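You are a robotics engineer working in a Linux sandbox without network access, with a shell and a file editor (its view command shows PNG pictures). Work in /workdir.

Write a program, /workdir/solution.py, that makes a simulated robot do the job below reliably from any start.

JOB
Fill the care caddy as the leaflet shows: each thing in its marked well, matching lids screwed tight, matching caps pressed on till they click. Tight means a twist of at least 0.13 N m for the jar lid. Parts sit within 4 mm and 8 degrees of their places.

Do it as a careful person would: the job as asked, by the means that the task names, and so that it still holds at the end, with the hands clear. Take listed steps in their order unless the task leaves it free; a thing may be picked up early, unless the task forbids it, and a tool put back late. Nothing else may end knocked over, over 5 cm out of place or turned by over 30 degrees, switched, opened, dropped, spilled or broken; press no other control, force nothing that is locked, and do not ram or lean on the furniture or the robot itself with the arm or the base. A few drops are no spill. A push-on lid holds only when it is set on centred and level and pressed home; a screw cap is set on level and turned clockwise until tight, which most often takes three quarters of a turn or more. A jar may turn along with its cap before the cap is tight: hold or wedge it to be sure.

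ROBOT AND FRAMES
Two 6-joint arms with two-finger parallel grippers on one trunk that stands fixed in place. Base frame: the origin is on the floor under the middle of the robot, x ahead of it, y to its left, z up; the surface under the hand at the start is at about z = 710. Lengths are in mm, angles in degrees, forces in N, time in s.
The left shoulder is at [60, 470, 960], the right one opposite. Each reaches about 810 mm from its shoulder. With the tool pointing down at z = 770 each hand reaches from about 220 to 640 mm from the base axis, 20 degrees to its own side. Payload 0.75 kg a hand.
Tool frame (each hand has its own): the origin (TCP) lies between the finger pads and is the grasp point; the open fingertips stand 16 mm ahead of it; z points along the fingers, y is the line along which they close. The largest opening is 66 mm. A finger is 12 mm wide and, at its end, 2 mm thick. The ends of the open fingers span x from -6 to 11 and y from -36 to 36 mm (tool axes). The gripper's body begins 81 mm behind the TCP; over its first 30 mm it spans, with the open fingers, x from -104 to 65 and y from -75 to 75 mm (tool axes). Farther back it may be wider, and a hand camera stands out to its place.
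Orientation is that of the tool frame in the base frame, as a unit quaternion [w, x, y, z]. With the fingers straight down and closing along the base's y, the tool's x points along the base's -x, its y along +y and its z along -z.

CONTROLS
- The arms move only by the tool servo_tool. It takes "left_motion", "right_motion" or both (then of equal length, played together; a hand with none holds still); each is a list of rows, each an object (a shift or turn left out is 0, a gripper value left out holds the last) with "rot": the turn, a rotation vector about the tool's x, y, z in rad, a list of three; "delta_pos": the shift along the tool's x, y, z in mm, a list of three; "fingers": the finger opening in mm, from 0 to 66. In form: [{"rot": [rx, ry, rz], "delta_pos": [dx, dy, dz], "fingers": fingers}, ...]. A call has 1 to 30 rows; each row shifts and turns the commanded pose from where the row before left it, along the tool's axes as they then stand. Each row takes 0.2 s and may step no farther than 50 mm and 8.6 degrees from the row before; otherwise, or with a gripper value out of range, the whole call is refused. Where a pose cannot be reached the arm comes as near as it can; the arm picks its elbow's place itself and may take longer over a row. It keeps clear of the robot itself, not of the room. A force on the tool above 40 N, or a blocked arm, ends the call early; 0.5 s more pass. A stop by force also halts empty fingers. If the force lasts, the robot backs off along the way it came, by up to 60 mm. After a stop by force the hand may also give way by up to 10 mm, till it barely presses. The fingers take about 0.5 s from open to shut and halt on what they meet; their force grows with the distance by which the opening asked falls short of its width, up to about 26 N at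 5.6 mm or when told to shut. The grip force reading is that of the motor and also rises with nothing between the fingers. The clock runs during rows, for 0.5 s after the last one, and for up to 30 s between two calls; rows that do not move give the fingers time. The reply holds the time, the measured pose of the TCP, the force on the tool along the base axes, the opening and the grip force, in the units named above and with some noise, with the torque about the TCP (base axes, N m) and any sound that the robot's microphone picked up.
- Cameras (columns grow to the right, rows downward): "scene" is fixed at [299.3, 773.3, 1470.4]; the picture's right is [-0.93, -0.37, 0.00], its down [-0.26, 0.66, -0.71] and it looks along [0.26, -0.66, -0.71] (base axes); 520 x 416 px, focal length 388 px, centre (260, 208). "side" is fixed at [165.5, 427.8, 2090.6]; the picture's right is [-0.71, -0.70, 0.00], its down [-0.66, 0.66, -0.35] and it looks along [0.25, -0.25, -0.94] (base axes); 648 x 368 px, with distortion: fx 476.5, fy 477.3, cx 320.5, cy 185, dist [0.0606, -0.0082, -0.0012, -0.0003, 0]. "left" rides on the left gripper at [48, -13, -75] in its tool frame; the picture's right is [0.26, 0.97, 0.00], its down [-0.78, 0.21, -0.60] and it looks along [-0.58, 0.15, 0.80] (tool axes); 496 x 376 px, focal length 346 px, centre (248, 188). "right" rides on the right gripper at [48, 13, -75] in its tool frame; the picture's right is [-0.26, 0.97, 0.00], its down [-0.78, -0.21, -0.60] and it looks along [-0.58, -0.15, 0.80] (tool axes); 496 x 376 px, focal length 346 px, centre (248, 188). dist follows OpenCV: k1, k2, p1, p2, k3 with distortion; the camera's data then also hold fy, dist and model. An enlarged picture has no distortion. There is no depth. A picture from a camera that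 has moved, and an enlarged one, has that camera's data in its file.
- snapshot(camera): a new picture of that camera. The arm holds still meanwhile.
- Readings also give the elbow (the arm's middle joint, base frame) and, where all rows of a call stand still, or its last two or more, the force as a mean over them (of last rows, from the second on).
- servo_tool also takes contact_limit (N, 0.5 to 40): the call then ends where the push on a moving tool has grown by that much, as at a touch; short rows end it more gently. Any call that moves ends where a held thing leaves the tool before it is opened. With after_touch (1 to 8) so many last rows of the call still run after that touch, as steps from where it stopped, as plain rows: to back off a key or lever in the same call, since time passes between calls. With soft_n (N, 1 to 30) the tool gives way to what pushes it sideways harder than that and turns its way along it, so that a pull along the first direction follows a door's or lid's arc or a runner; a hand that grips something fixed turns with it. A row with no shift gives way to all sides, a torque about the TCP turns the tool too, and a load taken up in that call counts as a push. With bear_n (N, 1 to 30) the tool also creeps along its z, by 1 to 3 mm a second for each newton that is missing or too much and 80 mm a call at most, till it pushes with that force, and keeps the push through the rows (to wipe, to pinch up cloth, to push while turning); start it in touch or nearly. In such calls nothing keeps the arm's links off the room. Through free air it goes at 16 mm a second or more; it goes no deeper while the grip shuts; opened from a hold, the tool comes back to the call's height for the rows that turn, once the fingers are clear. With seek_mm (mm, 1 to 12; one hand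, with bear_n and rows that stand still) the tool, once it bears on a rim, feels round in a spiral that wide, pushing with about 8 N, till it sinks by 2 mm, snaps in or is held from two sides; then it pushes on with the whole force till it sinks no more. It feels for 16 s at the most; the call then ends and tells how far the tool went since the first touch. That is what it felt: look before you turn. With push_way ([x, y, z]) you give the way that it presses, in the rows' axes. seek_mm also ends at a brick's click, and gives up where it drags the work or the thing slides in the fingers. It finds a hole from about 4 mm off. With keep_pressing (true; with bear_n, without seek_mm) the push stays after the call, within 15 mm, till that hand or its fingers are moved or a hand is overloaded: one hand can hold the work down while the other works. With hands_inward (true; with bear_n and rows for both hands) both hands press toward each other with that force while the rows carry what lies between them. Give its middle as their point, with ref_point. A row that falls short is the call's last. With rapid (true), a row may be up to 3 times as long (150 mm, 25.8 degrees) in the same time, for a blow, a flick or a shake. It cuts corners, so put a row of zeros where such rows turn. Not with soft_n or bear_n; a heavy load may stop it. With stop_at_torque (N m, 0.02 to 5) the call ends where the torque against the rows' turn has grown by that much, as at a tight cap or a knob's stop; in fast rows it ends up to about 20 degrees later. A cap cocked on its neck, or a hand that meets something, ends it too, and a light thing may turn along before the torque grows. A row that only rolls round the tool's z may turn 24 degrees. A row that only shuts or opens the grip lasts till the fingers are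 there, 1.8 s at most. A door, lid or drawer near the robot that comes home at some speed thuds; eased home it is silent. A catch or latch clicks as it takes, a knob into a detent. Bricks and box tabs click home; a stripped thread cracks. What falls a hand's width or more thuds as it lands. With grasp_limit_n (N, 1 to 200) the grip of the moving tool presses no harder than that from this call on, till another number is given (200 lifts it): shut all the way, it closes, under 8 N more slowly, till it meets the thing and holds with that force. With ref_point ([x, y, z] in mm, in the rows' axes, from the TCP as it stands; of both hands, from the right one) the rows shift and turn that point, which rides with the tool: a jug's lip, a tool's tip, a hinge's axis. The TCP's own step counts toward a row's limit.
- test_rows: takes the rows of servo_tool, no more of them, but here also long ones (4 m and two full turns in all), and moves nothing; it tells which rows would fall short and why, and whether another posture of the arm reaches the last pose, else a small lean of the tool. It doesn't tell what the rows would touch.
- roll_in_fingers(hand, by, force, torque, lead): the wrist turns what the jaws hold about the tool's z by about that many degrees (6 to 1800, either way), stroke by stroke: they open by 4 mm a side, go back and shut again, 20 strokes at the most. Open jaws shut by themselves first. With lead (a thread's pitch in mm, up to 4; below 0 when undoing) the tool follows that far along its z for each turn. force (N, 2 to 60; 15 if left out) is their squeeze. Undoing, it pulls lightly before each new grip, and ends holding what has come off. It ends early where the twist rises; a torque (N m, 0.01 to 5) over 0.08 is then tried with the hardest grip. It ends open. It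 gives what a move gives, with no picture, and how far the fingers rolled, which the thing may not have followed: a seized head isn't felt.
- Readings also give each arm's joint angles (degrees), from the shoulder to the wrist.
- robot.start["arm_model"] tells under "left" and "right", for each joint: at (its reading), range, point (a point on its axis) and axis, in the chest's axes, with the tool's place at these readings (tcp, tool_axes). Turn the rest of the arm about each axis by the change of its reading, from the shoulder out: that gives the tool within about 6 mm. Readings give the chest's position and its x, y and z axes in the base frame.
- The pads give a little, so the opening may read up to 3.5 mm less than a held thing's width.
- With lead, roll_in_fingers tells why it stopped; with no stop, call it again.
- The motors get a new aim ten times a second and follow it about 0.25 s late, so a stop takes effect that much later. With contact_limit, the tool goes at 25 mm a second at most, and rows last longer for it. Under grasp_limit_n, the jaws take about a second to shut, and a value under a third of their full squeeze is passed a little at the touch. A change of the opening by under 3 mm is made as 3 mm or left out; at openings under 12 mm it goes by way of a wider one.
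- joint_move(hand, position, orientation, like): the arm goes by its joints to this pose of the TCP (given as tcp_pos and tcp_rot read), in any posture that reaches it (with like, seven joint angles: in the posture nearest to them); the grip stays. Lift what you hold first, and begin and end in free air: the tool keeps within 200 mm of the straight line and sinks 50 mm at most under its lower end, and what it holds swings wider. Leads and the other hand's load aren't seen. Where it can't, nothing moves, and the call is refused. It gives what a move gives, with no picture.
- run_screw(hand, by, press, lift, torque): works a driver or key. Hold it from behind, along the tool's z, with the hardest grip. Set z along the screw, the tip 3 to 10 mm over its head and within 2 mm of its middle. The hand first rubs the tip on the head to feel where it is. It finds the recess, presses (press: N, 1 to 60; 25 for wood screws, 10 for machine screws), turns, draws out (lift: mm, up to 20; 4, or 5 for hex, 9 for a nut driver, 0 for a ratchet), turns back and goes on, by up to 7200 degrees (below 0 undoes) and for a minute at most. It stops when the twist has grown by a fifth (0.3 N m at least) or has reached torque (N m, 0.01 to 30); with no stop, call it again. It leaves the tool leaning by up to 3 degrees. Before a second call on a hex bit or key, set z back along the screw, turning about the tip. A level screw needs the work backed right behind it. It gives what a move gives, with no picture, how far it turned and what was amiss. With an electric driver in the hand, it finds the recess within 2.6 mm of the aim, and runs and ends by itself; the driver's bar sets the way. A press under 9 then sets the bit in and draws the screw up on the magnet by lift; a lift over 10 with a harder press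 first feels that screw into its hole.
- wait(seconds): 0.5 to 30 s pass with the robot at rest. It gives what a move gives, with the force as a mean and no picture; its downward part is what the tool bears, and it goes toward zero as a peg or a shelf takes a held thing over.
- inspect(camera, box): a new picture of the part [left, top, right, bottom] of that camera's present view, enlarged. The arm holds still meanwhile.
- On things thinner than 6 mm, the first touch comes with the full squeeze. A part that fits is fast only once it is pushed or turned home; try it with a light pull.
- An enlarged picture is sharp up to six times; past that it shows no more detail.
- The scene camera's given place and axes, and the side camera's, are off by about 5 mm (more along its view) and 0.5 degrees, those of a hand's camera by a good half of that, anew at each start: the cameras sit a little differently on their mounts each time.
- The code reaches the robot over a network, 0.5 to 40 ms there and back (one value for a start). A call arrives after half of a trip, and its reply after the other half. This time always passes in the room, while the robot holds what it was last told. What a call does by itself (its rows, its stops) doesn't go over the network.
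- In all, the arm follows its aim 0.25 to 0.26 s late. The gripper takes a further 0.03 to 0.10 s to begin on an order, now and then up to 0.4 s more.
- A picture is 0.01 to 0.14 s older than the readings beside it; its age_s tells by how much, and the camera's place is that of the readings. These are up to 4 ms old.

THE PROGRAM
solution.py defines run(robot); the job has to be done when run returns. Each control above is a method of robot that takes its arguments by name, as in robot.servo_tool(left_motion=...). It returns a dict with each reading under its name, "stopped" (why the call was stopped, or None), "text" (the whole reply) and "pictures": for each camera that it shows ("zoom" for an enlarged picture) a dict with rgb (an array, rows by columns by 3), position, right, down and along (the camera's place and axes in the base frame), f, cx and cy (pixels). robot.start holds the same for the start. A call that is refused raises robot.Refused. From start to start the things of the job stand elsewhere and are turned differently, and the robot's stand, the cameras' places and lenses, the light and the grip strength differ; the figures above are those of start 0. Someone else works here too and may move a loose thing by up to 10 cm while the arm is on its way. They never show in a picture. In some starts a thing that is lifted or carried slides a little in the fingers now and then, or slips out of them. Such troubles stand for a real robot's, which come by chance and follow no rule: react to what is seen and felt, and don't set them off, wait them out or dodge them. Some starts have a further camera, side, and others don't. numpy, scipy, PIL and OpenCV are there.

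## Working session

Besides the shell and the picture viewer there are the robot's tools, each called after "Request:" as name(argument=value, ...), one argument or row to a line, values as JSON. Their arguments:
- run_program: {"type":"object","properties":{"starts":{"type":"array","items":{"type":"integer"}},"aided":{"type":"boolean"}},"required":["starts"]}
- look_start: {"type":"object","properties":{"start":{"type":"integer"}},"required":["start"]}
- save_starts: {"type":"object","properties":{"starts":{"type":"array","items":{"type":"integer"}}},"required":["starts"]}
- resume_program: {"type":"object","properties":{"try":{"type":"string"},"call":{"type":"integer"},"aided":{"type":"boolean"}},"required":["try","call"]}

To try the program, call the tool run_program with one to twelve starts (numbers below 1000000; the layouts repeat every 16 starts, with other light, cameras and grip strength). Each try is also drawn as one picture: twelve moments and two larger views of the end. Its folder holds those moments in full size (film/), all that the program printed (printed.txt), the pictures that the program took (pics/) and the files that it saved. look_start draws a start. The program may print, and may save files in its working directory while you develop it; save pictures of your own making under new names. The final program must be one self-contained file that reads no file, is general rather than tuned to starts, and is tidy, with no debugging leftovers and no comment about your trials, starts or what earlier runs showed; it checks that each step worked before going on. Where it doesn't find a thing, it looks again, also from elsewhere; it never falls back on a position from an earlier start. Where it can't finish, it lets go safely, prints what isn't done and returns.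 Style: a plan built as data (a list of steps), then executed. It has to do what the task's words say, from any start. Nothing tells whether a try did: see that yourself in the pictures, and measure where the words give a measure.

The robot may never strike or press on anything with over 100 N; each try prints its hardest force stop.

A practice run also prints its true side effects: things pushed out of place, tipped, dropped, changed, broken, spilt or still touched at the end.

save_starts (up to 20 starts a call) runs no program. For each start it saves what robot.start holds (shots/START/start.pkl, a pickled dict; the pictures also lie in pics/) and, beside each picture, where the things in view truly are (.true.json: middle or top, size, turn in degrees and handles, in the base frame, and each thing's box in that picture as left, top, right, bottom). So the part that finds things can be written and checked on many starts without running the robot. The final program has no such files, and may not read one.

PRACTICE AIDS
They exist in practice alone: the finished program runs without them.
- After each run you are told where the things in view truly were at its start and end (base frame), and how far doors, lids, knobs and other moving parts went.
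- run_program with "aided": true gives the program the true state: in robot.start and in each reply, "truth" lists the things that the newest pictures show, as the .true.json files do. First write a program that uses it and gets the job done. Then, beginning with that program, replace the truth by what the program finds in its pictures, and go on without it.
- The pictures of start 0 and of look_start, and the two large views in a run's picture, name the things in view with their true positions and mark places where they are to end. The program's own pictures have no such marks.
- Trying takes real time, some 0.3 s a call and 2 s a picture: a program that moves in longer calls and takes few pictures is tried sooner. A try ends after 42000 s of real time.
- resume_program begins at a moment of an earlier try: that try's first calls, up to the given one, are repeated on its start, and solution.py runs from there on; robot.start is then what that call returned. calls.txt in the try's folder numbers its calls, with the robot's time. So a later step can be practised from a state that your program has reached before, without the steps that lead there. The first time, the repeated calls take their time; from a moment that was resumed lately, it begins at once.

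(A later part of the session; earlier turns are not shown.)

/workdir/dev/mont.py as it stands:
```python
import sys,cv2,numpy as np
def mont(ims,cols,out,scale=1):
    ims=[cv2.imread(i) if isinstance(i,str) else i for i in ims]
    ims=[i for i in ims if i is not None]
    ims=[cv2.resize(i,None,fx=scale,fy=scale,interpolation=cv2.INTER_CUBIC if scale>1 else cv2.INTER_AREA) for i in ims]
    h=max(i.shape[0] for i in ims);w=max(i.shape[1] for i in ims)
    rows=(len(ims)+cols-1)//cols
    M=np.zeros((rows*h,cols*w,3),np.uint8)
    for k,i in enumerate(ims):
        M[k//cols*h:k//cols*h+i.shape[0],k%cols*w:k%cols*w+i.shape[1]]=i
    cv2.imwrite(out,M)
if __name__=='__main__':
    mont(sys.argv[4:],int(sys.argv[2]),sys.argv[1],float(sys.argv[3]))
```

View /workdir/runs/019_start0/film.png

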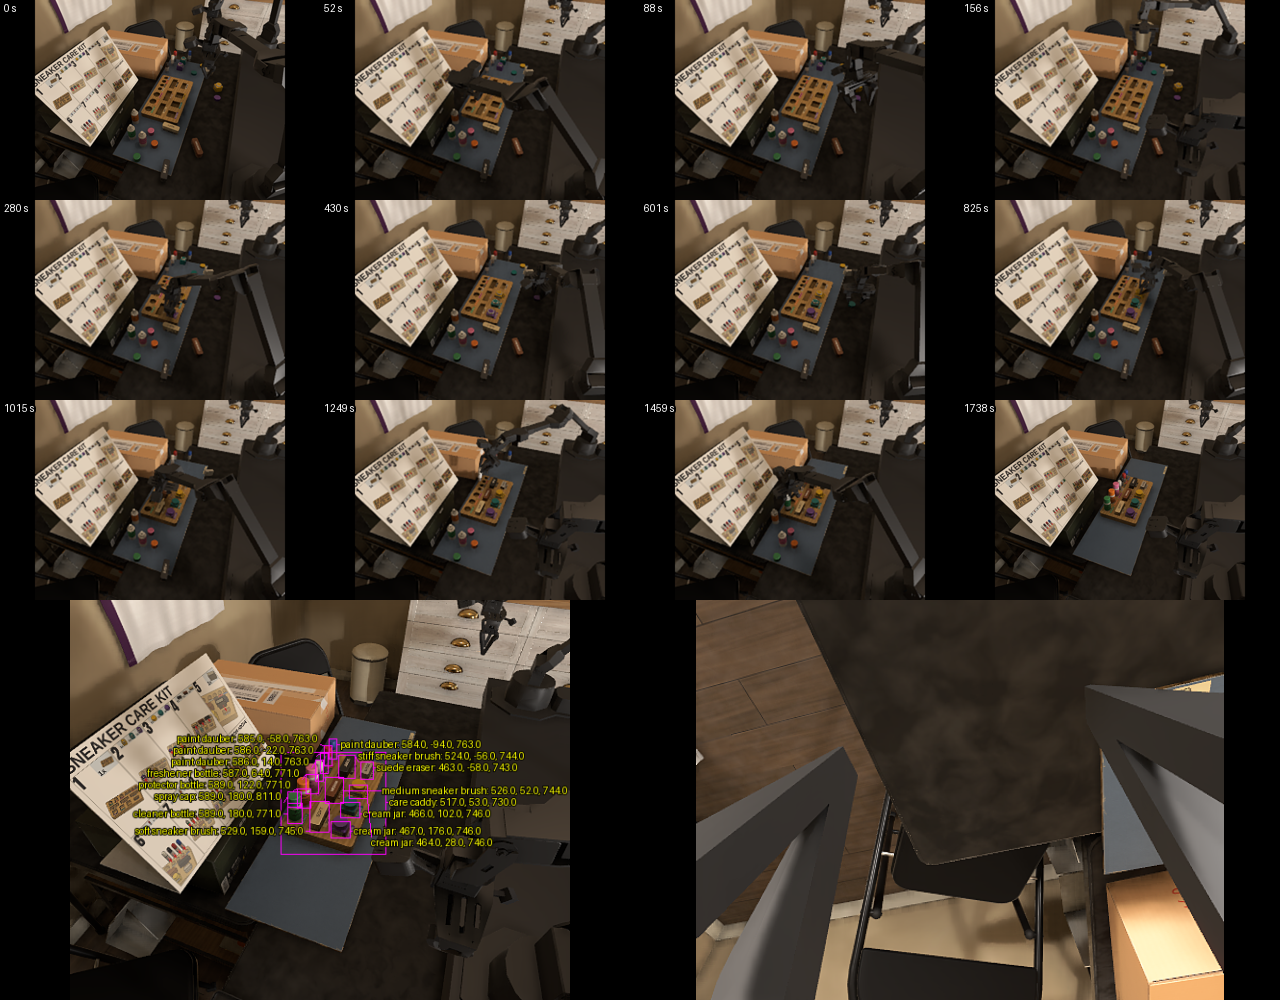

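```bash
cd /workdir; ls runs/019_start0 | head -50; grep -E "turned|stroke|SOUND|STOPPED|TROUBLE|pushed|SAVE|in place" runs/019_start0/log.txt | cut -c1-200
```

```text
calls.txt
d
film
film.png
log.txt
pics
printed.txt
solution.py
state1037.pkl
state1069.pkl
state1101.pkl
state1133.pkl
state1149.pkl
state1182.pkl
state1214.pkl
state1256.pkl
state1311.pkl
state135.pkl
state1390.pkl
state194.pkl
state256.pkl
state306.pkl
state387.pkl
state495.pkl
state647.pkl
state678.pkl
state714.pkl
state778.pkl
state810.pkl
state944.pkl
[135 194] SAVE 135 purple jar
[194 285] in place purple jar 0.57 [0.73 0.78] [-0.01 -0.03  1.27] 1.03
[194 285] SAVE 194 teal jar
[256 362] in place teal jar 0.54 [0.77 0.71] [-0.27 -0.46  1.23] 0.88
[256 362] SAVE 256 yellow jar
[306 415] in place yellow jar 0.49 [0.76 0.64] [0.63 0.7  0.34] 1.45
[306 415] SAVE 306 purple lid
[331 461] turned 244.68 of 245 None M [0.04 0.05 0.12] F [ 2.9 -3.9 -1.3] off [ 0.16 -0.94 -2.14] 36.0
[336 466] in place purple lid 0.59 [0.63 0.94] [ 0.9  -0.61  5.05] 0.31
[336 466] stroke left 0.0 245
[349 497] turned 244.06 of 245 None M [-0.08  0.09  0.22] F [-1.  -0.6  4.6] off [ 0.01  0.26 -2.  ] 36.2
[354 503] in place purple lid 0.57 [0.61 0.92] [0.34 0.39 3.33] 0.42
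[354 503] stroke left 0.0 245
[366 528] STOPPED servo_tool stopped in row 14 (left hand): the torque grew by the amount asked; the commanded pose is now the measured one
[366 528] turned 62.08 of 245 stopped in row 14 (left hand): the torque grew by the amount asked; the commanded pose is now the measured one M [-0.14  0.02 -0.08] F [ 0.9 -0.1  0.2] off [ 0.11  0.83 -
[371 534] in place purple lid 0.58 [0.63 0.93] [-0.43 -0.03  2.45] 0.13
[371 534] stroke left 0.0 245
[382 547] STOPPED servo_tool stopped in row 3 (left hand): the torque grew by the amount asked; the commanded pose is now the measured one
[382 547] turned 2.33 of 245 stopped in row 3 (left hand): the torque grew by the amount asked; the commanded pose is now the measured one M [-0.11  0.01 -0.12] F [-0.8  0.3 -0.1] off [ 0.   -0.23 -0.
[387 552] in place purple lid 0.57 [0.62 0.92] [ 0.21 -0.16  2.67] 0.2
[387 552] SAVE 387 teal lid
[439 636] turned 239.7 of 240 None M [0.01 0.19 0.15] F [-7.   5.9  4.9] off [-0.06  0.45 -1.96] 36.2
[444 641] in place teal lid 0.62 [0.69 0.9 ] [0.47 0.38 5.42] 0.38
[444 641] stroke left 0.0 240
[457 674] turned 239.89 of 240 None M [0.14 0.   0.14] F [ 4.8 -3.7  9.7] off [ 1.21 -0.04 -2.12] 35.7
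[462 679] in place teal lid 0.59 [0.64 0.92] [ 0.55 -0.29  3.41] 0.34
[462 679] stroke left 0.0 240
[474 704] STOPPED servo_tool stopped in row 14 (left hand): the torque grew by the amount asked; the commanded pose is now the measured one
[474 704] turned 64.91 of 240 stopped in row 14 (left hand): the torque grew by the amount asked; the commanded pose is now the measured one M [-0.04  0.16 -0.09] F [ 4.3 -2.4  1.2] off [ 0.45  0.26 -
[479 709] in place teal lid 0.62 [0.67 0.93] [-0.3  -0.44  2.53] 0.18
[479 709] stroke left 0.0 245
[490 723] STOPPED servo_tool stopped in row 4 (left hand): the torque grew by the amount asked; the commanded pose is now the measured one
[490 723] turned 9.16 of 245 stopped in row 4 (left hand): the torque grew by the amount asked; the commanded pose is now the measured one M [-0.03 -0.18 -0.13] F [-3.7  2.8  1.1] off [0.39 1.64 0.17]
[495 729] in place teal lid 0.62 [0.7 0.9] [-0.18 -0.53  2.89] 0.19
[495 729] SAVE 495 yellow lid
[529 778] turned 30.01 of 30 None M [-0.41  0.21  0.13] F [7.4 8.  8.5] off [2.71 2.83 1.95] 36.8
[534 783] in place yellow lid 0.56 [0.6  0.94] [-0.51  0.11  7.05] 1.07
[534 783] stroke left 20.0 125
[546 808] turned 125.07 of 125 None M [ 0.03 -0.03  0.19] F [-16.4  15.1   5. ] off [-0.44  0.02 -0.74] 36.8
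[551 814] in place yellow lid 0.53 [0.56 0.94] [0.44 0.85 5.91] 1.54
[551 814] stroke left 25.0 135
[562 839] turned 134.93 of 135 None M [ 0.08 -0.06  0.27] F [-16.8  14.1   6.3] off [-1.68  1.27 -0.92] 36.0
[567 844] in place yellow lid 0.56 [0.6  0.94] [0.28 0.91 4.6 ] 1.63
[567 844] stroke left 15.0 125
[578 865] turned 124.21 of 125 None M [-0.14 -0.02  0.22] F [-11.    9.4   5.4] off [ 1.08  0.31 -0.9 ] 36.5
[583 870] in place yellow lid 0.48 [0.5  0.94] [0.16 1.24 4.  ] 1.05
[583 870] stroke left 15.0 125
[594 886] STOPPED servo_tool stopped in row 3 (left hand): the torque grew by the amount asked; the commanded pose is now the measured one
[594 886] turned 6.33 of 125 stopped in row 3 (left hand): the torque grew by the amount asked; the commanded pose is now the measured one M [-0.15 -0.08 -0.11] F [-9.1 12.5 -0.1] off [-0.61  0.2   1.
[599 892] in place yellow lid 0.5 [0.54 0.93] [-1.45 -0.37  3.93] 1.16
[599 892] stroke left 15.0 125
[610 912] turned 124.88 of 125 None M [0.23 0.23 0.31] F [-7.7  5.1  4.7] off [-0.73 -1.09 -1.01] 36.8
[615 917] in place yellow lid 0.52 [0.55 0.94] [0.36 1.06 2.92] 1.0
[615 917] stroke left 15.0 125
[626 934] STOPPED servo_tool stopped in row 7 (left hand): the torque grew by the amount asked; the commanded pose is now the measured one
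[626 934] turned 21.94 of 125 stopped in row 7 (left hand): the torque grew by the amount asked; the commanded pose is now the measured one M [-0.13  0.01 -0.11] F [-9.9 12.6  1. ] off [-1.1  -0.02  2
[631 939] in place yellow lid 0.45 [0.49 0.92] [-1.07  0.49  2.99] 1.17
[631 939] stroke left 15.0 125
[642 951] STOPPED servo_tool stopped in row 3 (left hand): the torque grew by the amount asked; the commanded pose is now the measured one
[642 951] turned 3.98 of 125 stopped in row 3 (left hand): the torque grew by the amount asked; the commanded pose is now the measured one M [-0.15 -0.01 -0.08] F [-9.4 12.6  1.7] off [ 0.03 -0.31  1.
[647 957] in place yellow lid 0.46 [0.49 0.92] [-1.65  0.27  2.87] 1.02
[647 957] SAVE 647 soft brush
[678 989] in place soft brush 0.68 [0.76 0.9 ] [ 0.83 -1.87  0.76] 0.67
[678 989] SAVE 678 medium brush
[714 1027] in place medium brush 0.55 [0.64 0.87] [-0.09 -0.69  0.68] 0.26
[714 1027] SAVE 714 stiff brush
[778 1105] in place stiff brush 0.33 [0.64 0.51] [-0.7  -3.03  2.14] 1.11
[778 1105] SAVE 778 suede eraser
[810 1138] in place suede eraser 0.57 [0.71 0.81] [-0.03 -0.5  -0.53] 0.3
[810 1138] SAVE 810 white dauber
[940 1244] TROUBLE white dauber it does not go in
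[944 1249] SAVE 944 white dauber
[1037 1319] in place white dauber 0.48 [0.77 0.62] [-1.51 -1.05  1.7 ] 1.27
[1037 1319] SAVE 1037 black dauber
[1069 1350] in place black dauber 0.35 [0.64 0.55] [-1.22 -0.61  0.97] 0.08
[1069 1350] SAVE 1069 red dauber
[1101 1382] in place red dauber 0.58 [0.76 0.76] [-2.36 -1.26  1.6 ] 0.71
[1101 1382] SAVE 1101 blue dauber
[1133 1415] in place blue dauber 0.62 [0.77 0.81] [-2.21 -0.89  1.41] 0.98
[1133 1415] SAVE 1133 cleaner bottle
[1145 1434] TROUBLE cleaner bottle something is in the fingers' way
[1149 1439] SAVE 1149 cleaner bottle
[1182 1470] in place cleaner bottle 0.5 [0.74 0.67] [-0.33  0.26 -0.42] 0.45
[1182 1470] SAVE 1182 protector bottle
[1214 1502] in place protector bottle 0.44 [0.74 0.6 ] [-1.2  -0.56 -0.26] 0.7
[1214 1502] SAVE 1214 freshener bottle
[1244 1535] in place freshener bottle 0.42 [0.7 0.6] [-1.77 -0.04 -0.1 ] 0.8
[1254 1544] pushed freshener bottle 0.09 [ 6.9 -6.  10.5] False
[1256 1546] SAVE 1256 green cap
[1294 1585] in place green cap 0.71 [0.8  0.88] [-0.06  0.19  1.25] 0.31
[1309 1598] SOUND heard: snap snap
[1309 1598] pushed green cap -0.15 [-6.4  3.  16.5] True
[1311 1601] SAVE 1311 orange cap
[1372 1657] in place orange cap 0.72 [0.86 0.84] [1.01 0.09 1.49] 0.23
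[1388 1670] SOUND heard: snap snap
[1388 1670] pushed orange cap -0.34 [-7.4  6.  17.8] True
[1390 1673] SAVE 1390 pink cap
[1431 1716] in place pink cap 0.49 [0.78 0.63] [ 0.42 -0.36  1.12] 0.21
[1449 1730] SOUND heard: snap snap
[1449 1730] pushed pink cap -0.25 [-2.9  3.2 19.9] True
```

```bash
cd /workdir && for s in 2 3 5; do echo == $s; grep -E "turned|stroke|SOUND|TROUBLE|pushed" runs/019_start$s/log.txt | sed -E 's/stopped in row ([0-9]+).*measured one/STOP\1/' | grep -v "\] stroke" | cut -c1-150; done; ls runs/01[3-8]_start0/*.txt
```

```text
== 2
[324 496] TROUBLE purple lid it was never where it had been seen
[383 633] TROUBLE purple lid it was never where it had been seen
[442 770] TROUBLE purple lid it was never where it had been seen
[501 908] TROUBLE purple lid it was never where it had been seen
[560 1044] TROUBLE purple lid it was never where it had been seen
[590 1090] turned 29.98 of 30 None M [ 0.04 -0.03  0.18] F [-13.5 -20.3   7.3] off [ 0.97  0.86 -0.  ] 37.0
[609 1131] turned 239.42 of 240 None M [0.07 0.29 0.14] F [ 8.3 -7.9 -1.6] off [ 1.08 -1.89  1.71] 37.0
[627 1169] turned 239.66 of 240 None M [ 0.03 -0.07  0.1 ] F [-10.8   9.5   0.5] off [-0.06 -1.13  3.68] 37.1
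[644 1199] turned 49.99 of 245 STOP12 M [-0.15 -0.07 -0.12] F [-0.4  1.8 -0.7] off [ 0.09  0.51 -3.26] 36.3
[660 1218] turned 19.85 of 245 STOP6 M [-0.16 -0.06 -0.08] F [-5.3  4.8 -0.3] off [-2.8  -2.95 -0.27] 36.3
[691 1261] turned 75.09 of 75 None M [-0.04 -0.04  0.12] F [-13.5 -16.4   6.3] off [-0.18  1.58 -0.58] 36.1
[707 1286] turned 125.01 of 125 None M [ 0.02 -0.05  0.16] F [ -9.8 -14.5   4. ] off [ 0.31  1.08 -1.26] 37.0
[723 1312] turned 58.7 of 125 STOP15 M [ 0.04 -0.13 -0.07] F [-2.4 -2.5  0.3] off [ 1.11  1.2  -0.1 ] 36.3
[739 1343] turned 124.41 of 125 None M [ 0.03 -0.08  0.23] F [ -9.4 -15.7   3.4] off [ 0.19  1.54 -1.42] 36.3
[755 1369] turned 124.99 of 125 None M [0.07 0.07 0.15] F [-11.6 -17.7   5.2] off [ 0.37  0.39 -1.23] 36.5
[771 1396] turned 124.45 of 125 None M [-0.08  0.08  0.65] F [-1.5 -4.9  3.3] off [ 2.86 -0.35 -0.38] 36.7
[787 1418] turned 1.53 of 125 STOP3 M [ 0.08 -0.11 -0.09] F [-12.4 -10.2   2.5] off [-0.82  0.62  2.76] 36.5
[803 1435] turned 5.28 of 125 STOP3 M [ 0.05 -0.09 -0.13] F [-11.7  -9.8   2. ] off [ 0.05 -0.36  1.95] 37.0
[1079 1745] pushed red dauber 0.58 [-6.3 -3.2 10.2] False
[1153 1824] pushed cleaner bottle -0.19 [ 4.8 -2.1 10.8] False
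[1251 1940] SOUND heard: snap snap
[1318 2003] SOUND heard: snap snap
[1318 2003] pushed orange cap -0.64 [11.7 -6.6 21.7] True
[1381 2064] SOUND heard: snap snap
[1381 2064] pushed pink cap -0.46 [-5.9  3.6 16.3] True
== 3
[202 291] pushed purple jar -0.25 [-13.5  10.8  12.2] False
[352 490] turned 239.74 of 240 None M [-0.05 -0.04  0.18] F [-9.7  5.8  5.2] off [ 0.38  0.08 -2.5 ] 36.5
[370 525] turned 240.07 of 240 None M [0.02 0.08 0.22] F [ 6.  -4.7  7.9] off [ 0.9  -0.61 -2.09] 36.2
[387 557] turned 69.38 of 240 STOP16 M [-0.05  0.09 -0.13] F [ 0.9 -1.1  0. ] off [ 0.58  0.32 -0.7 ] 35.8
[403 576] turned 9.98 of 240 STOP4 M [ 0.    0.07 -0.13] F [ 2.2 -1.6 -0.3] off [0.54 0.71 0.05] 35.8
[461 668] turned 239.71 of 240 None M [0.12 0.17 0.17] F [-11.   10.    9.6] off [ 1.83 -0.46 -2.12] 36.2
[479 708] turned 243.58 of 245 None M [0.47 0.45 0.64] F [  9.3 -10.7  -0.4] off [-0.37  0.69 -1.55] 36.2
[496 736] turned 58.44 of 245 STOP13 M [-0.07  0.05 -0.1 ] F [-0.4  0.6 -0.3] off [-0.2  -0.99 -0.69] 36.2
[512 755] turned 2.36 of 240 STOP4 M [-0.13 -0.09 -0.15] F [-2.7  2.8  0.4] off [ 0.25 -0.36 -0.06] 36.8
[544 797] turned 29.68 of 30 None M [ 0.05 -0.07  0.14] F [ -9.7 -15.1   3.9] off [ 0.71  1.33 -0.33] 37.1
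[561 831] turned 124.8 of 125 None M [-0.07  0.11  0.19] F [-16.5  15.    4.9] off [ 0.41 -1.45 -1.04] 36.5
[577 858] turned 124.77 of 125 None M [-0.01 -0.12  0.18] F [-14.2  11.5   2.2] off [ 1.3   0.01 -0.87] 36.8
[593 887] turned 124.88 of 125 None M [0.06 0.19 0.25] F [-12.2  12.    4.7] off [-0.43 -0.24 -0.54] 37.1
[609 917] turned 124.61 of 125 None M [0.11 0.25 0.27] F [-10.2   8.6   3.4] off [ 0.99 -0.67 -1.28] 37.1
[625 941] turned 46.19 of 125 STOP12 M [-0.12 -0.04 -0.07] F [-5.5  6.1  0.2] off [ 0.9   0.06 -0.57] 36.8
[641 960] TROUBLE yellow lid something is in the fingers' way
[656 976] turned 10.56 of 125 STOP4 M [-0.08 -0.07 -0.11] F [-11.1  15.    0.9] off [0.9  0.6  1.93] 36.2
[672 993] turned 10.44 of 125 STOP4 M [-0.17 -0.14 -0.07] F [-7.9 13.3  0. ] off [-0.31 -0.3   1.55] 35.8
[1138 1503] SOUND heard: snap snap
[1138 1503] pushed green cap -0.42 [-8.5  6.7 21.5] True
[1200 1561] SOUND heard: snap snap
[1200 1561] pushed orange cap -0.32 [ 8.5 -6.9 22.1] True
[1238 1601] SOUND heard: snap snap
== 5
[367 496] turned 244.58 of 245 None M [-0.06  0.14  0.22] F [-0.5  0.9 10.7] off [ 1.27 -1.03 -2.49] 36.0
[385 535] turned 244.23 of 245 None M [0.02 0.15 0.22] F [ 0.9 -1.2  9.3] off [ 1.26 -1.57 -2.33] 36.0
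[402 566] turned 61.92 of 245 STOP14 M [-0.02  0.14 -0.08] F [ 5.8 -1.8  1.5] off [ 0.76  0.49 -0.95] 36.0
[418 585] turned 3.0 of 245 STOP4 M [-0.13  0.06 -0.07] F [ 2.2 -1.1  1.3] off [0.33 0.83 0.08] 36.0
[476 676] turned 240.03 of 240 None M [-0.12 -0.2   0.14] F [-8.3  4.9  7.3] off [ 0.71  0.26 -1.95] 36.8
[494 716] turned 239.54 of 240 None M [ 0.02 -0.11  0.1 ] F [ 0.5 -0.8  7.5] off [ 1.1  -0.73 -2.13] 36.8
[511 746] turned 63.87 of 240 STOP14 M [-0.07  0.1  -0.08] F [ 1.7 -0.5 -0.6] off [ 0.97  0.69 -0.64] 36.8
[527 764] turned 2.0 of 240 STOP3 M [-0.12  0.07 -0.06] F [1.2 0.3 1.4] off [ 0.14 -0.05 -0.2 ] 36.8
[586 860] turned 245.13 of 245 None M [-0.05  0.3  -0.01] F [ 0.6 -0.4  8.6] off [ 1.2   0.64 -2.23] 36.0
[604 898] turned 244.44 of 245 None M [0.11 0.11 0.16] F [-1.7  1.7  7.7] off [-0.05 -0.03 -1.92] 36.2
[621 928] turned 61.32 of 245 STOP15 M [-0.06  0.12 -0.1 ] F [ 5.5 -4.6 -0.3] off [ 3.15  0.23 -1.1 ] 36.2
[637 947] turned 4.16 of 245 STOP4 M [-0.05 -0.06 -0.08] F [-2.3  1.8 -0.8] off [ 0.28 -1.11  0.03] 36.2
[781 1113] pushed suede eraser -0.4 [ 4.9  3.3 10.1] False
[1100 1496] SOUND heard: snap snap
[1178 1569] SOUND heard: snap snap
[1178 1569] pushed orange cap -0.14 [-6.7  3.  19.1] True
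[1210 1604] SOUND heard: snap snap
runs/013_start0/calls.txt
runs/013_start0/log.txt
runs/013_start0/printed.txt
runs/014_start0/calls.txt
runs/014_start0/log.txt
runs/014_start0/printed.txt
runs/015_start0/calls.txt
runs/015_start0/log.txt
runs/015_start0/printed.txt
runs/016_start0/calls.txt
runs/016_start0/log.txt
runs/016_start0/printed.txt
runs/017_start0/calls.txt
runs/017_start0/printed.txt
runs/018_start0/calls.txt
runs/018_start0/log.txt
runs/018_start0/printed.txt
```

```bash
cd /workdir && ls dev; head -c 3500 runs/014_start0/log.txt | tail -c 1500; grep -n -i "turn\|stroke" runs/014_start0/log.txt | cut -c1-190 | head -90
```

```text
CAL.pkl
D.pkl
__pycache__
build.py
cadba.py
cal0.py
e1.py
e2.py
e3.py
e4.py
e5.py
e6.py
e7.py
e8.py
e9.py
ex.py
found0.pkl
found1.pkl
found10.pkl
found11.pkl
found12.pkl
found13.pkl
found14.pkl
found15.pkl
found2.pkl
found3.pkl
found4.pkl
found5.pkl
found6.pkl
found7.pkl
found8.pkl
found9.pkl
hooks.py
kin.py
mont.py
off.py
plot.py
rect.py
sol.py
t1.py
t10.py
t11.py
t12.py
t13.py
t14.py
t15.py
t16.py
t17.py
t18.py
t19.py
t2.py
t20.py
t21.py
t22.py
t3.py
t4.py
t5.py
t6.py
t7.py
t8.py
t9.py
tt.py
1.0, 68.5, 2.6]
left_elbow: [270.1, 318.1, 1122.0]
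right_tcp_pos: [230.8, -470.6, 988.5]
right_tcp_rot: [0.023, 0.016, 0.999, 0.042]
right_ft_force: [0.8, 0.5, -0.3]
right_mean force: [0.22, 0.15, 0.12]
right_moment: [0.01, -0.01, 0.03]
right_width: 66.1
right_finger_force: 0.0
right_joint angles: [-6.0, -37.2, 0.0, 136.3, 5.0, 78.7, -5.1]
right_elbow: [-73.0, -455.9, 1235.1]
chest position: [-0.2, -0.2, 960.0]
chest axes: [[1.0, 0.0, 0.0003], [0.0, 1.0, 0.0], [-0.0003, 0.0, 1.0]]
[331 464]    turn 20 off [ 0.91 -0.5   6.53] rot [  0.26  -0.28 -19.21] F [-10.2   7.   17.3] M [-0.06  0.34  0.21] lag [-0.35  1.85  0.5  -0.05 -1.21 -0.92] w 36.0 -14.98
[332 465]    turn 40 off [ 1.34 -0.97  6.27] rot [  0.28  -0.   -39.47] F [-2.7  0.9 18.2] M [0.1  0.33 0.21] lag [-0.36  1.69  0.75 -0.5  -1.68 -0.39] w 36.0 -33.77
[333 466]    turn 60 off [ 2.   -0.91  5.93] rot [  0.91   0.16 -59.61] F [-5.3  1.9 18.6] M [0.28 0.4  0.25] lag [-0.56  1.56  0.89 -0.2  -2.19 -0.5 ] w 36.0 -52.07
[334 467]    turn 80 off [ 2.38 -1.08  5.79] rot [  1.06  -0.07 -79.74] F [-3.9  1.4 16.1] M [0.24 0.39 0.23] lag [-0.58  1.9   0.23 -0.2  -1.82 -0.39] w 36.0 -70.87
[335 469]    turn 100 off [ 6.03 -1.81  5.51] rot [  1.42  -0.33 -99.32] F [-2.9  0.3 19. ] M [0.27 0.45 0.22] lag [-0.42  1.68  0.63 -0.03 -1.96 -0.69] w 36.0 -89.72
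[336 470]    turn 120 off [ 6.94 -2.14  5.28] rot [   1.76   -0.11 -119.31] F [-2.8  1.  17.4] M [0.26 0.37 0.19] lag [-0.38  1.64  0.67  0.28 -2.25 -0.8 ] w 36.0 -109.47
[337 47:[308 440] grip 0.68 [0.74 0.93] foot [ 0.88 -0.15 -0.68] turn [ 0.   -0.11  0.01] w 36.0
9:[312 447] grip 0.69 [0.75 0.92] foot [ 0.12  0.06 -0.27] turn [-0.03 -0.14  0.02] w 36.0
40:[331 464]    turn 20 off [ 0.91 -0.5   6.53] rot [  0.26  -0.28 -19.21] F [-10.2   7.   17.3] M [-0.06  0.34  0.21] lag [-0.35  1.85  0.5  -0.05 -1.21 -0.92] w 36.0 -14.98
41:[332 465]    turn 40 off [ 1.34 -0.97  6.27] rot [  0.28  -0.   -39.47] F [-2.7  0.9 18.2] M [0.1  0.33 0.21] lag [-0.36  1.69  0.75 -0.5  -1.68 -0.39] w 36.0 -33.77
42:[333 466]    turn 60 off [ 2.   -0.91  5.93] rot [  0.91   0.16 -59.61] F [-5.3  1.9 18.6] M [0.28 0.4  0.25] lag [-0.56  1.56  0.89 -0.2  -2.19 -0.5 ] w 36.0 -52.07
43:[334 467]    turn 80 off [ 2.38 -1.08  5.79] rot [  1.06  -0.07 -79.74] F [-3.9  1.4 16.1] M [0.24 0.39 0.23] lag [-0.58  1.9   0.23 -0.2  -1.82 -0.39] w 36.0 -70.87
44:[335 469]    turn 100 off [ 6.03 -1.81  5.51] rot [  1.42  -0.33 -99.32] F [-2.9  0.3 19. ] M [0.27 0.45 0.22] lag [-0.42  1.68  0.63 -0.03 -1.96 -0.69] w 36.0 -89.72
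45:[336 470]    turn 120 off [ 6.94 -2.14  5.28] rot [   1.76   -0.11 -119.31] F [-2.8  1.  17.4] M [0.26 0.37 0.19] lag [-0.38  1.64  0.67  0.28 -2.25 -0.8 ] w 36.0 -109.47
46:[337 471]    turn 140 off [ 9.21 -2.96  4.84] rot [   2.13   -0.53 -139.61] F [-3.2  1.7 18.7] M [0.47 0.22 0.15] lag [-0.14  1.66  0.56  0.42 -1.82 -0.41] w 36.0 -130.59
47:[338 473]    turn 160 off [ 9.7  -3.32  4.7 ] rot [   2.61   -1.   -159.19] F [-1.5  1.4 15. ] M [0.15 0.27 0.22] lag [ 0.05  1.86  0.15  0.6  -1.27 -0.83] w 36.0 -151.85
49:[341 475] stroke 41
51:[354 495]    turn 180 off [-3.66  0.09  2.81] rot [-0.01 -0.02 75.96] F [-7.7  4.9  1.7] M [-0.16 -0.18  0.18] lag [-0.06  0.69 -0.69 -0.04  0.37 -0.84] w 36.0 73.87
52:[355 496]    turn 200 off [-3.32  0.63  3.07] rot [-0.07 -0.11 55.94] F [-7.7  4.5  0.2] M [-0.24 -0.22  0.26] lag [-0.09  0.71 -0.68 -0.12  0.39 -0.81] w 36.0 54.6
53:[356 498]    turn 220 off [-3.12  1.41  3.11] rot [-0.28 -0.16 35.88] F [-8.2  4.9  1.6] M [-0.27 -0.17  0.2 ] lag [-0.06  0.89 -1.02 -0.34  0.69 -0.6 ] w 36.0 35.54
54:[357 499]    turn 240 off [-2.56  1.76  3.12] rot [-0.19 -0.26 15.63] F [-6.3  3.2  1.5] M [-0.24 -0.18  0.21] lag [-0.13  0.86 -0.98 -0.28  0.56 -0.48] w 36.0 16.81
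55:[358 500]    turn 260 off [-1.84  2.03  2.9 ] rot [-0.37 -0.03 -4.43] F [-9.3  5.8  0.8] M [-0.18 -0.18  0.23] lag [-0.01  0.79 -0.88 -0.65  0.36 -0.13] w 36.0 -2.01
56:[359 502]    turn 280 off [-1.03  1.95  2.41] rot [  0.03   0.11 -24.23] F [-9.8  5.8  2.4] M [-0.15 -0.1   0.19] lag [-0.14  0.47 -0.38 -0.38 -0.27 -0.59] w 36.0 -20.01
57:[360 503]    turn 300 off [0.06 1.09 0.38] rot [  0.12   0.19 -44.3 ] F [ 7. -7.  3.] M [0.19 0.11 0.2 ] lag [-0.21  0.07 -0.05 -0.26 -0.41 -0.64] w 36.0 -38.47
58:[361 504]    turn 320 off [0.52 0.61 0.23] rot [ -0.22   0.41 -64.16] F [ 2.6 -3.1  2.9] M [-0.06  0.02  0.23] lag [-0.1  -0.01  0.1  -0.55 -0.7  -0.49] w 36.0 -57.3
59:[362 506]    turn 340 off [ 0.67  0.29 -0.14] rot [ -0.18   0.07 -84.15] F [ 7.2 -6.   2.2] M [0.   0.06 0.23] lag [-0.13  0.25 -0.47 -0.32 -0.16 -0.67] w 36.0 -76.1
60:[363 507]    turn 360 off [ 0.75 -0.13 -0.2 ] rot [  -0.25    0.19 -104.07] F [ 4.8 -5.6  4.6] M [0.07 0.17 0.27] lag [-0.1   0.2  -0.4  -0.22 -0.36 -0.75] w 35.7 -95.5
61:[364 508]    turn 380 off [ 0.83 -0.46 -0.37] rot [  -0.51    0.33 -123.99] F [ 4.9 -5.   3.7] M [0.   0.16 0.25] lag [ 0.    0.1  -0.21 -0.22 -0.61 -0.71] w 35.7 -115.68
62:[365 510]    turn 400 off [ 0.53 -0.72 -0.59] rot [  -0.48    0.46 -144.3 ] F [ 4.4 -3.5  4.1] M [0.18 0.2  0.23] lag [-0.01  0.08 -0.23  0.09 -0.59 -0.59] w 35.7 -136.69
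64:[368 512] stroke 41
66:[376 528]    turn 420 off [0.37 0.12 3.47] rot [ 0.14 -0.18 75.67] F [-9.4  6.5  0.9] M [0.   0.03 0.15] lag [ 0.02  0.44 -0.14  0.21 -0.18 -0.57] w 36.5 73.62
67:[377 529]    turn 440 off [0.52 0.   3.67] rot [-0.13 -0.17 55.66] F [-10.4   6.9   1.1] M [-0.04 -0.04  0.16] lag [ 0.07  0.55 -0.33  0.    0.11 -0.38] w 36.5 54.23
68:[378 531]    turn 460 off [ 0.67 -0.34  3.6 ] rot [ 0.01 -0.24 35.74] F [-10.8   7.6   0.6] M [-0.09 -0.03  0.19] lag [-0.01  0.41 -0.07  0.07 -0.08 -0.58] w 36.5 35.64
69:[379 532]    turn 480 off [ 0.52 -0.73  3.32] rot [ 0.12 -0.33 15.83] F [-11.4   7.6   0.6] M [-0.18 -0.08  0.17] lag [-0.11  0.34 -0.    0.14 -0.1  -0.81] w 36.5 17.31
70:[380 533]    turn 500 off [ 0.55 -1.09  2.9 ] rot [ 0.17 -0.38 -4.19] F [-10.6   7.6   3.1] M [-0.13  0.    0.16] lag [-0.18  0.26  0.06  0.16 -0.1  -0.86] w 36.5 -1.08
71:[381 535]    turn 520 off [ 0.94 -1.77  2.34] rot [ -0.18  -0.28 -24.38] F [ 0.4 -1.4  0.7] M [0.11 0.28 0.18] lag [-0.08  0.14  0.19 -0.24 -0.05 -0.38] w 36.5 -19.98
72:[382 536]    turn 540 off [ 0.61 -1.57 -0.22] rot [  0.08  -0.19 -44.51] F [ 4.8 -3.5  1. ] M [-0.01  0.2   0.22] lag [-0.18 -0.17  0.24 -0.02 -0.01 -0.45] w 36.5 -38.4
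73:[383 538]    turn 560 off [ 0.62 -1.95 -0.33] rot [ -0.01  -0.06 -64.65] F [ 5.9 -7.   1.2] M [0.07 0.12 0.16] lag [-0.19 -0.27  0.4  -0.12 -0.21 -0.26] w 36.5 -57.27
74:[384 539]    turn 580 off [-0.02 -1.3  -0.52] rot [  0.05   0.27 -83.9 ] F [ 5.2 -6.9  1.5] M [0.04 0.22 0.35] lag [-0.21 -0.35  0.5  -0.05 -0.62 -1.03] w 36.5 -75.5
75:[385 540]    turn 600 off [ 1.37 -0.22 -0.73] rot [   0.13    0.37 -103.06] F [ 5.2 -6.2  1.1] M [-0.01  0.12  0.7 ] lag [-0.09 -0.48  0.7   0.18 -0.83 -1.84] w 37.1 -94.2
76:[386 541]    turn 620 off [ 7.26  2.73 -1.02] rot [   0.4    -0.21 -123.3 ] F [10.6 -8.8 -3. ] M [-0.03  0.04  0.52] lag [ 0.55 -0.54  0.75  0.39 -0.14 -1.14] w 36.0 -115.08
77:[387 543]    turn 640 off [ 8.77  0.78 -0.66] rot [   1.02   -0.85 -143.26] F [ 12.8 -10.5  -4.4] M [0.18 0.11 0.53] lag [ 0.46 -0.45  0.6   0.62  0.63 -1.47] w 34.8 -135.72
79:[390 545] stroke 41
```

```bash
cd /workdir && grep -E "find|check|hop" runs/019_start2/log.txt | cut -c1-170 | head -48; ls runs/019_start2/d | head -60 | tr '\n' ' '
```

```text
[135 183] find cleaner bottle 0.59 [594.51 307.16 762.47] [0. 0. 1.]
[135 183] find protector bottle 0.57 [476.69 302.9  762.37] [ 0. -0.  1.]
[135 183] find freshener bottle 0.56 [573.81 358.88 762.42] [-0.  0.  1.]
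[135 183] find purple jar 0.5 [ 545.22 -293.85  739.2 ] [0. 0. 1.]
[135 183] find teal jar 0.6 [ 515.44 -369.78  739.34] [0. 0. 1.]
[135 183] find yellow jar 0.63 [359.1  -97.05 736.98] [ 0.21 -0.02  0.98]
[135 183] find purple lid 0.81 [ 232.61 -103.97  716.69] [ 0. -0.  1.]
[135 183] find teal lid 0.67 [ 215.03 -265.02  716.66] [-0. -0.  1.]
[135 183] find yellow lid 0.68 [ 388.55 -388.37  723.16] [ 0. -0.  1.]
[135 183] find green cap 0.61 [526.7  376.52 728.97] [-0. -0.  1.]
[135 183] find orange cap 0.57 [527.55 306.55 729.18] [-0.  0.  1.]
[135 183] find pink cap 0.64 [560.66 208.94 728.61] [-0. -0.  1.]
[135 183] find red dauber 0.59 [ 608.08 -373.24  755.29] [0. 0. 1.]
[135 183] find blue dauber 0.55 [ 529.98 -240.55  754.96] [ 0. -0.  1.]
[135 183] find medium brush 0.55 [456.23 425.7  733.94] [-0.08  0.14  0.99]
[135 183] find soft brush 0.68 [438.29 235.51 735.64] [-0.  0.  1.]
[135 183] find suede eraser 0.61 [ 467.16 -264.44  734.67] [-0.  0.  1.]
[135 183] find white dauber 0.45 [ 607.57 -318.18  755.28] [0. 0. 1.]
[135 183] find stiff brush 0.34 [319.78 279.86 729.87] [0. 0. 1.]
[135 183] find black dauber 0.44 [ 568.15 -208.23  754.68] [ 0. -0.  1.]
[135 183] hop purple jar right lean -14.99 open 60.0 [284. -28. 710.]
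[138 210] check purple jar 0.55 [0.71 0.79] [-0.31 -0.5   1.03] [0.6  0.17 0.18]
[161 238] check purple jar 0.64 [0.83 0.77] [-0.35  0.58  0.91] [-0.57 -0.13 -1.18]
[161 238] hop purple jar left lean 5.57 open 60.0 None
[165 248] check purple jar 0.55 [0.75 0.74] [-0.52 -0.1   0.62] [-0.64  0.43  0.1 ]
[193 278] hop teal jar right lean -34.98 open 60.0 None
[197 289] check teal jar 0.56 [0.74 0.75] [ 0.36 -1.04  1.21] [-0.29 -0.46 -0.91]
[228 326] hop yellow jar right lean -2.68 open 60.0 None
[231 332] check yellow jar 0.58 [0.83 0.7 ] [ 0.37 -0.5   0.48] [-0.06 -0.24 -0.54]
[276 376] hop purple lid left lean -25.0 open 58.0 None
[280 389] check purple lid 0.12 [0.88 0.13] [-0.04 -0.16 -0.18] [-0.02 -0.11 -0.02]
[287 403] find purple lid 0.84 [ 232.65 -103.53  716.6 ] [0. 0. 1.]
[287 403] hop purple lid left lean -25.0 open 58.0 None
[291 416] check purple lid 0.1 [0.87 0.12] [ 0.02 -0.59 -0.28] [-0.01 -0.05 -0.1 ]
[298 430] find purple lid 0.84 [ 233.13 -103.6   716.56] [ 0. -0.  1.]
[298 430] hop purple lid left lean -25.0 open 58.0 None
[302 443] check purple lid 0.05 [0.88 0.06] [-0.5  -0.55 -0.33] [-0.05 -0.11  0.25]
[309 457] find purple lid 0.83 [ 232.7  -103.69  716.62] [0. 0. 1.]
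[309 457] hop purple lid left lean -25.0 open 58.0 None
[313 469] check purple lid 0.07 [0.88 0.08] [-0.02 -0.51 -0.42] [-0.05 -0.1   0.36]
[320 483] find purple lid 0.84 [ 233.09 -103.38  716.48] [ 0. -0.  1.]
[320 483] hop purple lid left lean -25.0 open 58.0 None
[324 496] check purple lid 0.09 [0.88 0.1 ] [-0.4  -0.88 -0.3 ] [-0.05 -0.07  0.26]
[335 514] find purple lid 0.85 [ 232.94 -103.53  716.54] [0. 0. 1.]
[335 514] hop purple lid left lean -25.0 open 58.0 None
[339 527] check purple lid 0.1 [0.88 0.11] [-0.08 -0.82 -0.42] [-0.03 -0.07 -0.01]
[346 541] find purple lid 0.83 [ 232.91 -103.72  716.49] [0. 0. 1.]
[346 541] hop purple lid left lean -25.0 open 58.0 None
0138_check.jpg 0138_check.pkl 0147_grip.jpg 0147_grip.pkl 0151_grip.jpg 0151_grip.pkl 0161_check.jpg 0161_check.pkl 0165_check.jpg 0165_check.pkl 0174_grip.jpg 0174_grip.pkl 0178_grip.jpg 0178_grip.pkl 0193_place.jpg 0193_place.pkl 0197_check.jpg 0197_check.pkl 0206_grip.jpg 0206_grip.pkl 0211_grip.jpg 0211_grip.pkl 0228_place.jpg 0228_place.pkl 0231_check.jpg 0231_check.pkl 0240_grip.jpg 0240_grip.pkl 0244_grip.jpg 0244_grip.pkl 0257_grip.jpg 0257_grip.pkl 0276_place.jpg 0276_place.pkl 0280_check.jpg 0280_check.pkl 0287_found.jpg 0287_found.pkl 0291_check.jpg 0291_check.pkl 0298_found.jpg 0298_found.pkl 0302_check.jpg 0302_check.pkl 0309_found.jpg 0309_found.pkl 0313_check.jpg 0313_check.pkl 0320_found.jpg 0320_found.pkl 0324_check.jpg 0324_check.pkl 0335_found.jpg 0335_found.pkl 0339_check.jpg 0339_check.pkl 0346_found.jpg 0346_found.pkl 0350_check.jpg 0350_check.pkl 
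```

```bash
cd /workdir && awk '/SAVE 810/,/SAVE 1037/' runs/019_start0/log.txt | grep -v "sink" | cut -c1-210; awk '/SAVE 810/,/SAVE 1037/' runs/019_start0/log.txt | grep "sink" | head -34 | cut -c1-100
```

```text
[810 1138] SAVE 810 white dauber
[810 1138] hop white dauber right lean 40.01 open 42.0 None
[810 1138] travel right 0 0 11
[813 1145]    caddy None 0 [0 0] [516.03  47.42 -91.32]
[813 1145] check white dauber 0.34 [0.59 0.57] [-1.58  1.44  0.01] [-0.47 -0.92  0.2 ]
[818 1150] at grasp [1.07 0.07 1.71] 4.4
[820 1152] closed 21.2 22 26.2 [1.72 0.28 1.8 ]
[822 1153]    held 0.23 0.26 [-4.72 -0.01  0.12 -0.08  4.39  0.04]
[822 1153] grip 0.23 foot [ 0.32 -0.44  0.23] turn [ 0.31  0.59 -0.24] w 21.2
[823 1155] travel right 870 48 11
[826 1161]    held 0.41 0.39 [-1.55  0.09  0.08  0.05  1.32  0.02]
[826 1161] grip 0.41 foot [ 1.02 -0.09 -0.93] turn [ 0.17  1.12 -0.09] w 21.2
[826 1161]    caddy True 0 [89.   86.    1.17] [515.82  47.23 -91.34]
[842 1173]    stuck off [ 0.89 -0.39 19.59] rot [ 0.09 -0.28 -0.05] F [ -9.4 -10.4  11.3] M [-0.13  0.17  0.07] lag [ 0.7   2.27  0.25 -0.37  0.77  0.5 ] w 21.2
[846 1176]    held 0.43 0.43 [ 0.03 -0.    0.   -0.   -0.04 -0.  ]
[846 1176] grip 0.43 foot [-0.09  0.59 -0.03] turn [-0.32 -0.05  0.3 ] w 21.2
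[846 1176]    caddy True 0 [76.   73.    0.17] [515.73  46.81 -91.42]
[859 1185]    stuck off [ 0.99  1.62 19.8 ] rot [ 0.59 -0.52  0.08] F [1.4 2.1 9.7] M [ 0.12 -0.01  0.05] lag [0.29 1.71 1.01 0.04 0.78 0.7 ] w 21.2
[863 1188]    held 0.44 0.45 [ 2.14 -0.22  0.01 -0.19 -1.97 -0.02]
[863 1188] grip 0.44 foot [-0.2   0.36  0.14] turn [-0.25 -0.24  0.23] w 21.2
[863 1188]    caddy True 0 [95.   91.    0.13] [515.31  46.5  -91.43]
[877 1198]    stuck off [ 1.66 -1.19 19.98] rot [ 0.05 -0.07 -0.23] F [-8.5 -8.7 10.8] M [ 0.06 -0.24  0.07] lag [ 0.32  2.19  0.4   0.4   1.37 -0.08] w 21.2
[881 1201]    held 0.44 0.44 [ 2.18 -0.21  0.01 -0.17 -2.01 -0.03]
[881 1201] grip 0.44 foot [-0.26  0.05  0.21] turn [-0.03 -0.27  0.03] w 21.2
[881 1201]    caddy True 0 [90.   86.    0.04] [515.3   46.21 -91.43]
[898 1214]    stuck off [-1.65  1.19 19.47] rot [ 0.53 -0.36  0.21] F [7.6 7.8 6.7] M [ 0.26 -0.27  0.04] lag [-0.54  1.65  1.   -0.36  1.35  0.34] w 21.2
[902 1217]    held 0.42 0.43 [ 3.02 -0.24  0.07 -0.2  -2.87 -0.02]
[902 1217] grip 0.42 foot [-0.84  0.44  0.65] turn [-0.29 -0.81  0.24] w 21.2
[902 1217]    caddy True 0 [98.   98.    0.13] [515.71  46.53 -91.48]
[914 1226]    stuck off [ 0.17  2.74 20.16] rot [ 0.22 -0.24 -0.07] F [-2.4 -3.8  8. ] M [-0.15  0.18 -0.04] lag [ 0.04  1.24  1.47  0.03 -0.33  0.1 ] w 21.2
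[918 1228]    held 0.43 0.43 [ 2.56 -0.24  0.05 -0.2  -2.43 -0.02]
[918 1228] grip 0.43 foot [-0.41  0.    0.31] turn [-0.02 -0.51  0.01] w 21.2
[918 1228]    caddy True 0 [93.   91.    0.01] [515.62  46.47 -91.45]
[936 1241]    stuck off [-0.44 -0.24 19.39] rot [ 0.03  0.12 -0.08] F [-5.  -3.3 11.7] M [-0.23  0.14 -0.05] lag [ 0.11  2.58  0.28  0.69  0.23 -0.49] w 21.2
[940 1244]    held 0.43 0.43 [ 0.93 -0.11  0.07 -0.11 -1.03  0.  ]
[940 1244] grip 0.43 foot [-0.88 -0.01  0.57] turn [-0.03 -0.82  0.01] w 21.2
[940 1244]    caddy True 0 [93.   90.    0.02] [515.61  46.29 -91.42]
[940 1244] TROUBLE white dauber it does not go in
[944 1249] SAVE 944 white dauber
[944 1249] travel right 0 0 11
[947 1251]    held 0.43 0.42 [ 0.66 -0.05  0.01 -0.04 -0.66 -0.  ]
[947 1251] grip 0.43 foot [-0.45 -0.09  0.34] turn [ 0.06 -0.57 -0.05] w 21.2
[947 1251]    caddy True 0 [56.   54.    0.02] [515.61  46.21 -91.42]
[958 1260]    stuck off [-0.08 -0.19 19.58] rot [ 0.07 -0.39 -0.04] F [9.5 9.6 8.7] M [-0.27 -0.05  0.08] lag [0.08 1.3  1.47 0.4  0.69 0.06] w 21.2
[962 1263]    held 0.41 0.41 [ 0.71 -0.06  0.01 -0.06 -0.7  -0.01]
[962 1263] grip 0.41 foot [-0.52 -0.05  0.37] turn [ 0.02 -0.58 -0.02] w 21.2
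[962 1263]    caddy True 0 [101.   100.     0.01] [515.73  46.21 -91.41]
[976 1273]    stuck off [ 0.02  0.69 19.39] rot [ 0.21  0.01 -0.2 ] F [-14.  -11.5  12.4] M [-0.12  0.11  0.  ] lag [ 0.01  2.1   0.75 -0.1   0.53 -0.3 ] w 21.2
[980 1276]    held 0.42 0.42 [ 0.66 -0.08  0.02 -0.08 -0.68  0.  ]
[980 1276] grip 0.42 foot [-0.78  0.16  0.59] turn [-0.12 -0.77  0.08] w 21.2
[980 1276]    caddy True 0 [100.   100.     0.11] [515.64  46.69 -91.45]
[994 1286]    stuck off [ 1.24  0.52 19.81] rot [ 0.43 -0.22 -0.08] F [-9.9 -8.2 10.9] M [ 0.05 -0.22  0.03] lag [-0.21  1.83  1.1   0.74  0.91 -0.09] w 21.2
[998 1289]    held 0.41 0.42 [ 0.47 -0.05  0.02 -0.05 -0.48 -0.  ]
[998 1289] grip 0.41 foot [-0.39 -0.1   0.27] turn [ 0.06 -0.45 -0.05] w 21.2
[998 1289]    caddy True 0 [98.   98.    0.04] [515.86  46.52 -91.4 ]
[1012 1300]    stuck off [ 0.99  1.36 19.55] rot [ 0.71 -0.87  0.1 ] F [10.2  9.5  8. ] M [-0.29  0.26 -0.05] lag [-0.06  1.21  0.06 -0.01  1.01  0.45] w 21.2
[1016 1303]    held 0.41 0.41 [-2.51  0.31 -0.03  0.29  2.59  0.  ]
[1016 1303] grip 0.41 foot [ 0.48 -0.3  -0.44] turn [ 0.24  0.37 -0.15] w 21.2
[1016 1303]    caddy True 0 [112.   109.     0.01] [515.96  46.65 -91.41]
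[1032 1314]    lowered off [0.93 2.97 0.5 ] rot [ 0.49 -0.54  0.2 ] F [-12.5 -11.5   8.1] M [ 0.09 -0.29  0.02] lag [-0.02  1.2   1.62 -0.22 -0.26  0.39] w 21.2
[1037 1319]    caddy True 0 [261.   252.     0.45] [516.11  47.26 -91.53]
[1037 1319] in place white dauber 0.48 [0.77 0.62] [-1.51 -1.05  1.7 ] 1.27
[1037 1319] SAVE 1037 black dauber
[828 1163]       sink [-0.45  0.28 28.93] -4.8 2.0
[829 1164]       sink [-0.26  0.28 27.53] -4.8 2.0
[830 1164]       sink [ 1.1  1.3 28.8] -1.4 2.0
[831 1165]       sink [ 1.29  0.09 25.87] -2.5 2.0
[832 1166]       sink [ 1.01 -0.31 23.97] -1.0 2.0
[833 1166]       sink [-1.02 -1.88 21.98] 1.1 2.0
[834 1167]       sink [ 1.44  0.23 20.26] 2.5 2.0
[835 1168]       sink [ 2.74  0.97 20.37] 2.5 2.0
[836 1169]       sink [ 4.13  2.58 20.2 ] 3.7 2.0
[837 1169]       sink [ 3.12  1.56 20.06] 3.7 2.0
[838 1170]       sink [ 1.76  0.61 19.82] 5.2 2.0
[839 1171]       sink [ 0.5  -0.75 19.65] 7.6 2.0
[841 1172]       sink [ 0.77 -0.46 19.57] 11.1 5.0
[848 1178]       sink [ 0.25 -1.54 31.73] 2.6 2.0
[849 1178]       sink [ 1.59 -1.2  27.92] 2.5 2.0
[850 1179]       sink [ 1.9   0.71 26.06] 2.8 2.0
[851 1180]       sink [ 1.44  0.94 22.13] 0.5 2.0
[852 1180]       sink [ 1.86  1.96 20.09] 2.9 2.0
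[853 1181]       sink [ 1.82  2.   20.09] 2.3 2.0
[854 1182]       sink [ 0.93  1.05 19.97] 4.2 2.0
[855 1183]       sink [ 0.39  0.67 19.87] 5.2 2.0
[856 1183]       sink [ 0.33  0.62 19.8 ] 9.3 2.0
[858 1185]       sink [ 0.52  1.07 19.72] 11.1 5.0
[865 1190]       sink [ 1.54  1.54 37.74] 2.9 2.0
[866 1191]       sink [ 1.3   1.76 33.  ] 2.0 2.0
[867 1191]       sink [-0.79 -0.88 25.42] 0.2 2.0
[868 1192]       sink [-0.45 -0.91 25.14] 2.4 2.0
[869 1193]       sink [ 0.08 -0.9  20.27] 3.2 2.0
[870 1194]       sink [ 1.8   0.88 20.24] 5.1 2.0
[871 1194]       sink [ 3.69  2.34 20.31] 4.8 2.0
[872 1195]       sink [ 3.71  2.57 20.29] 3.6 2.0
[873 1196]       sink [ 3.01  1.79 20.11] 5.5 2.0
[874 1196]       sink [ 2.18  0.73 20.23] 6.1 2.0
[876 1198]       sink [-0.07 -1.12 19.95] 9.8 5.0
```

```bash
cd /workdir && python3 dev/mont.py v/m.png 3 1 runs/019_start2/d/0280_check.jpg runs/019_start2/d/0287_found.jpg runs/019_start0/d/0826_grip.jpg runs/019_start0/d/0846_grip.jpg runs/019_start0/d/0940_grip.jpg runs/019_start0/d/1037_place.jpg
```

```text
(no output)
```

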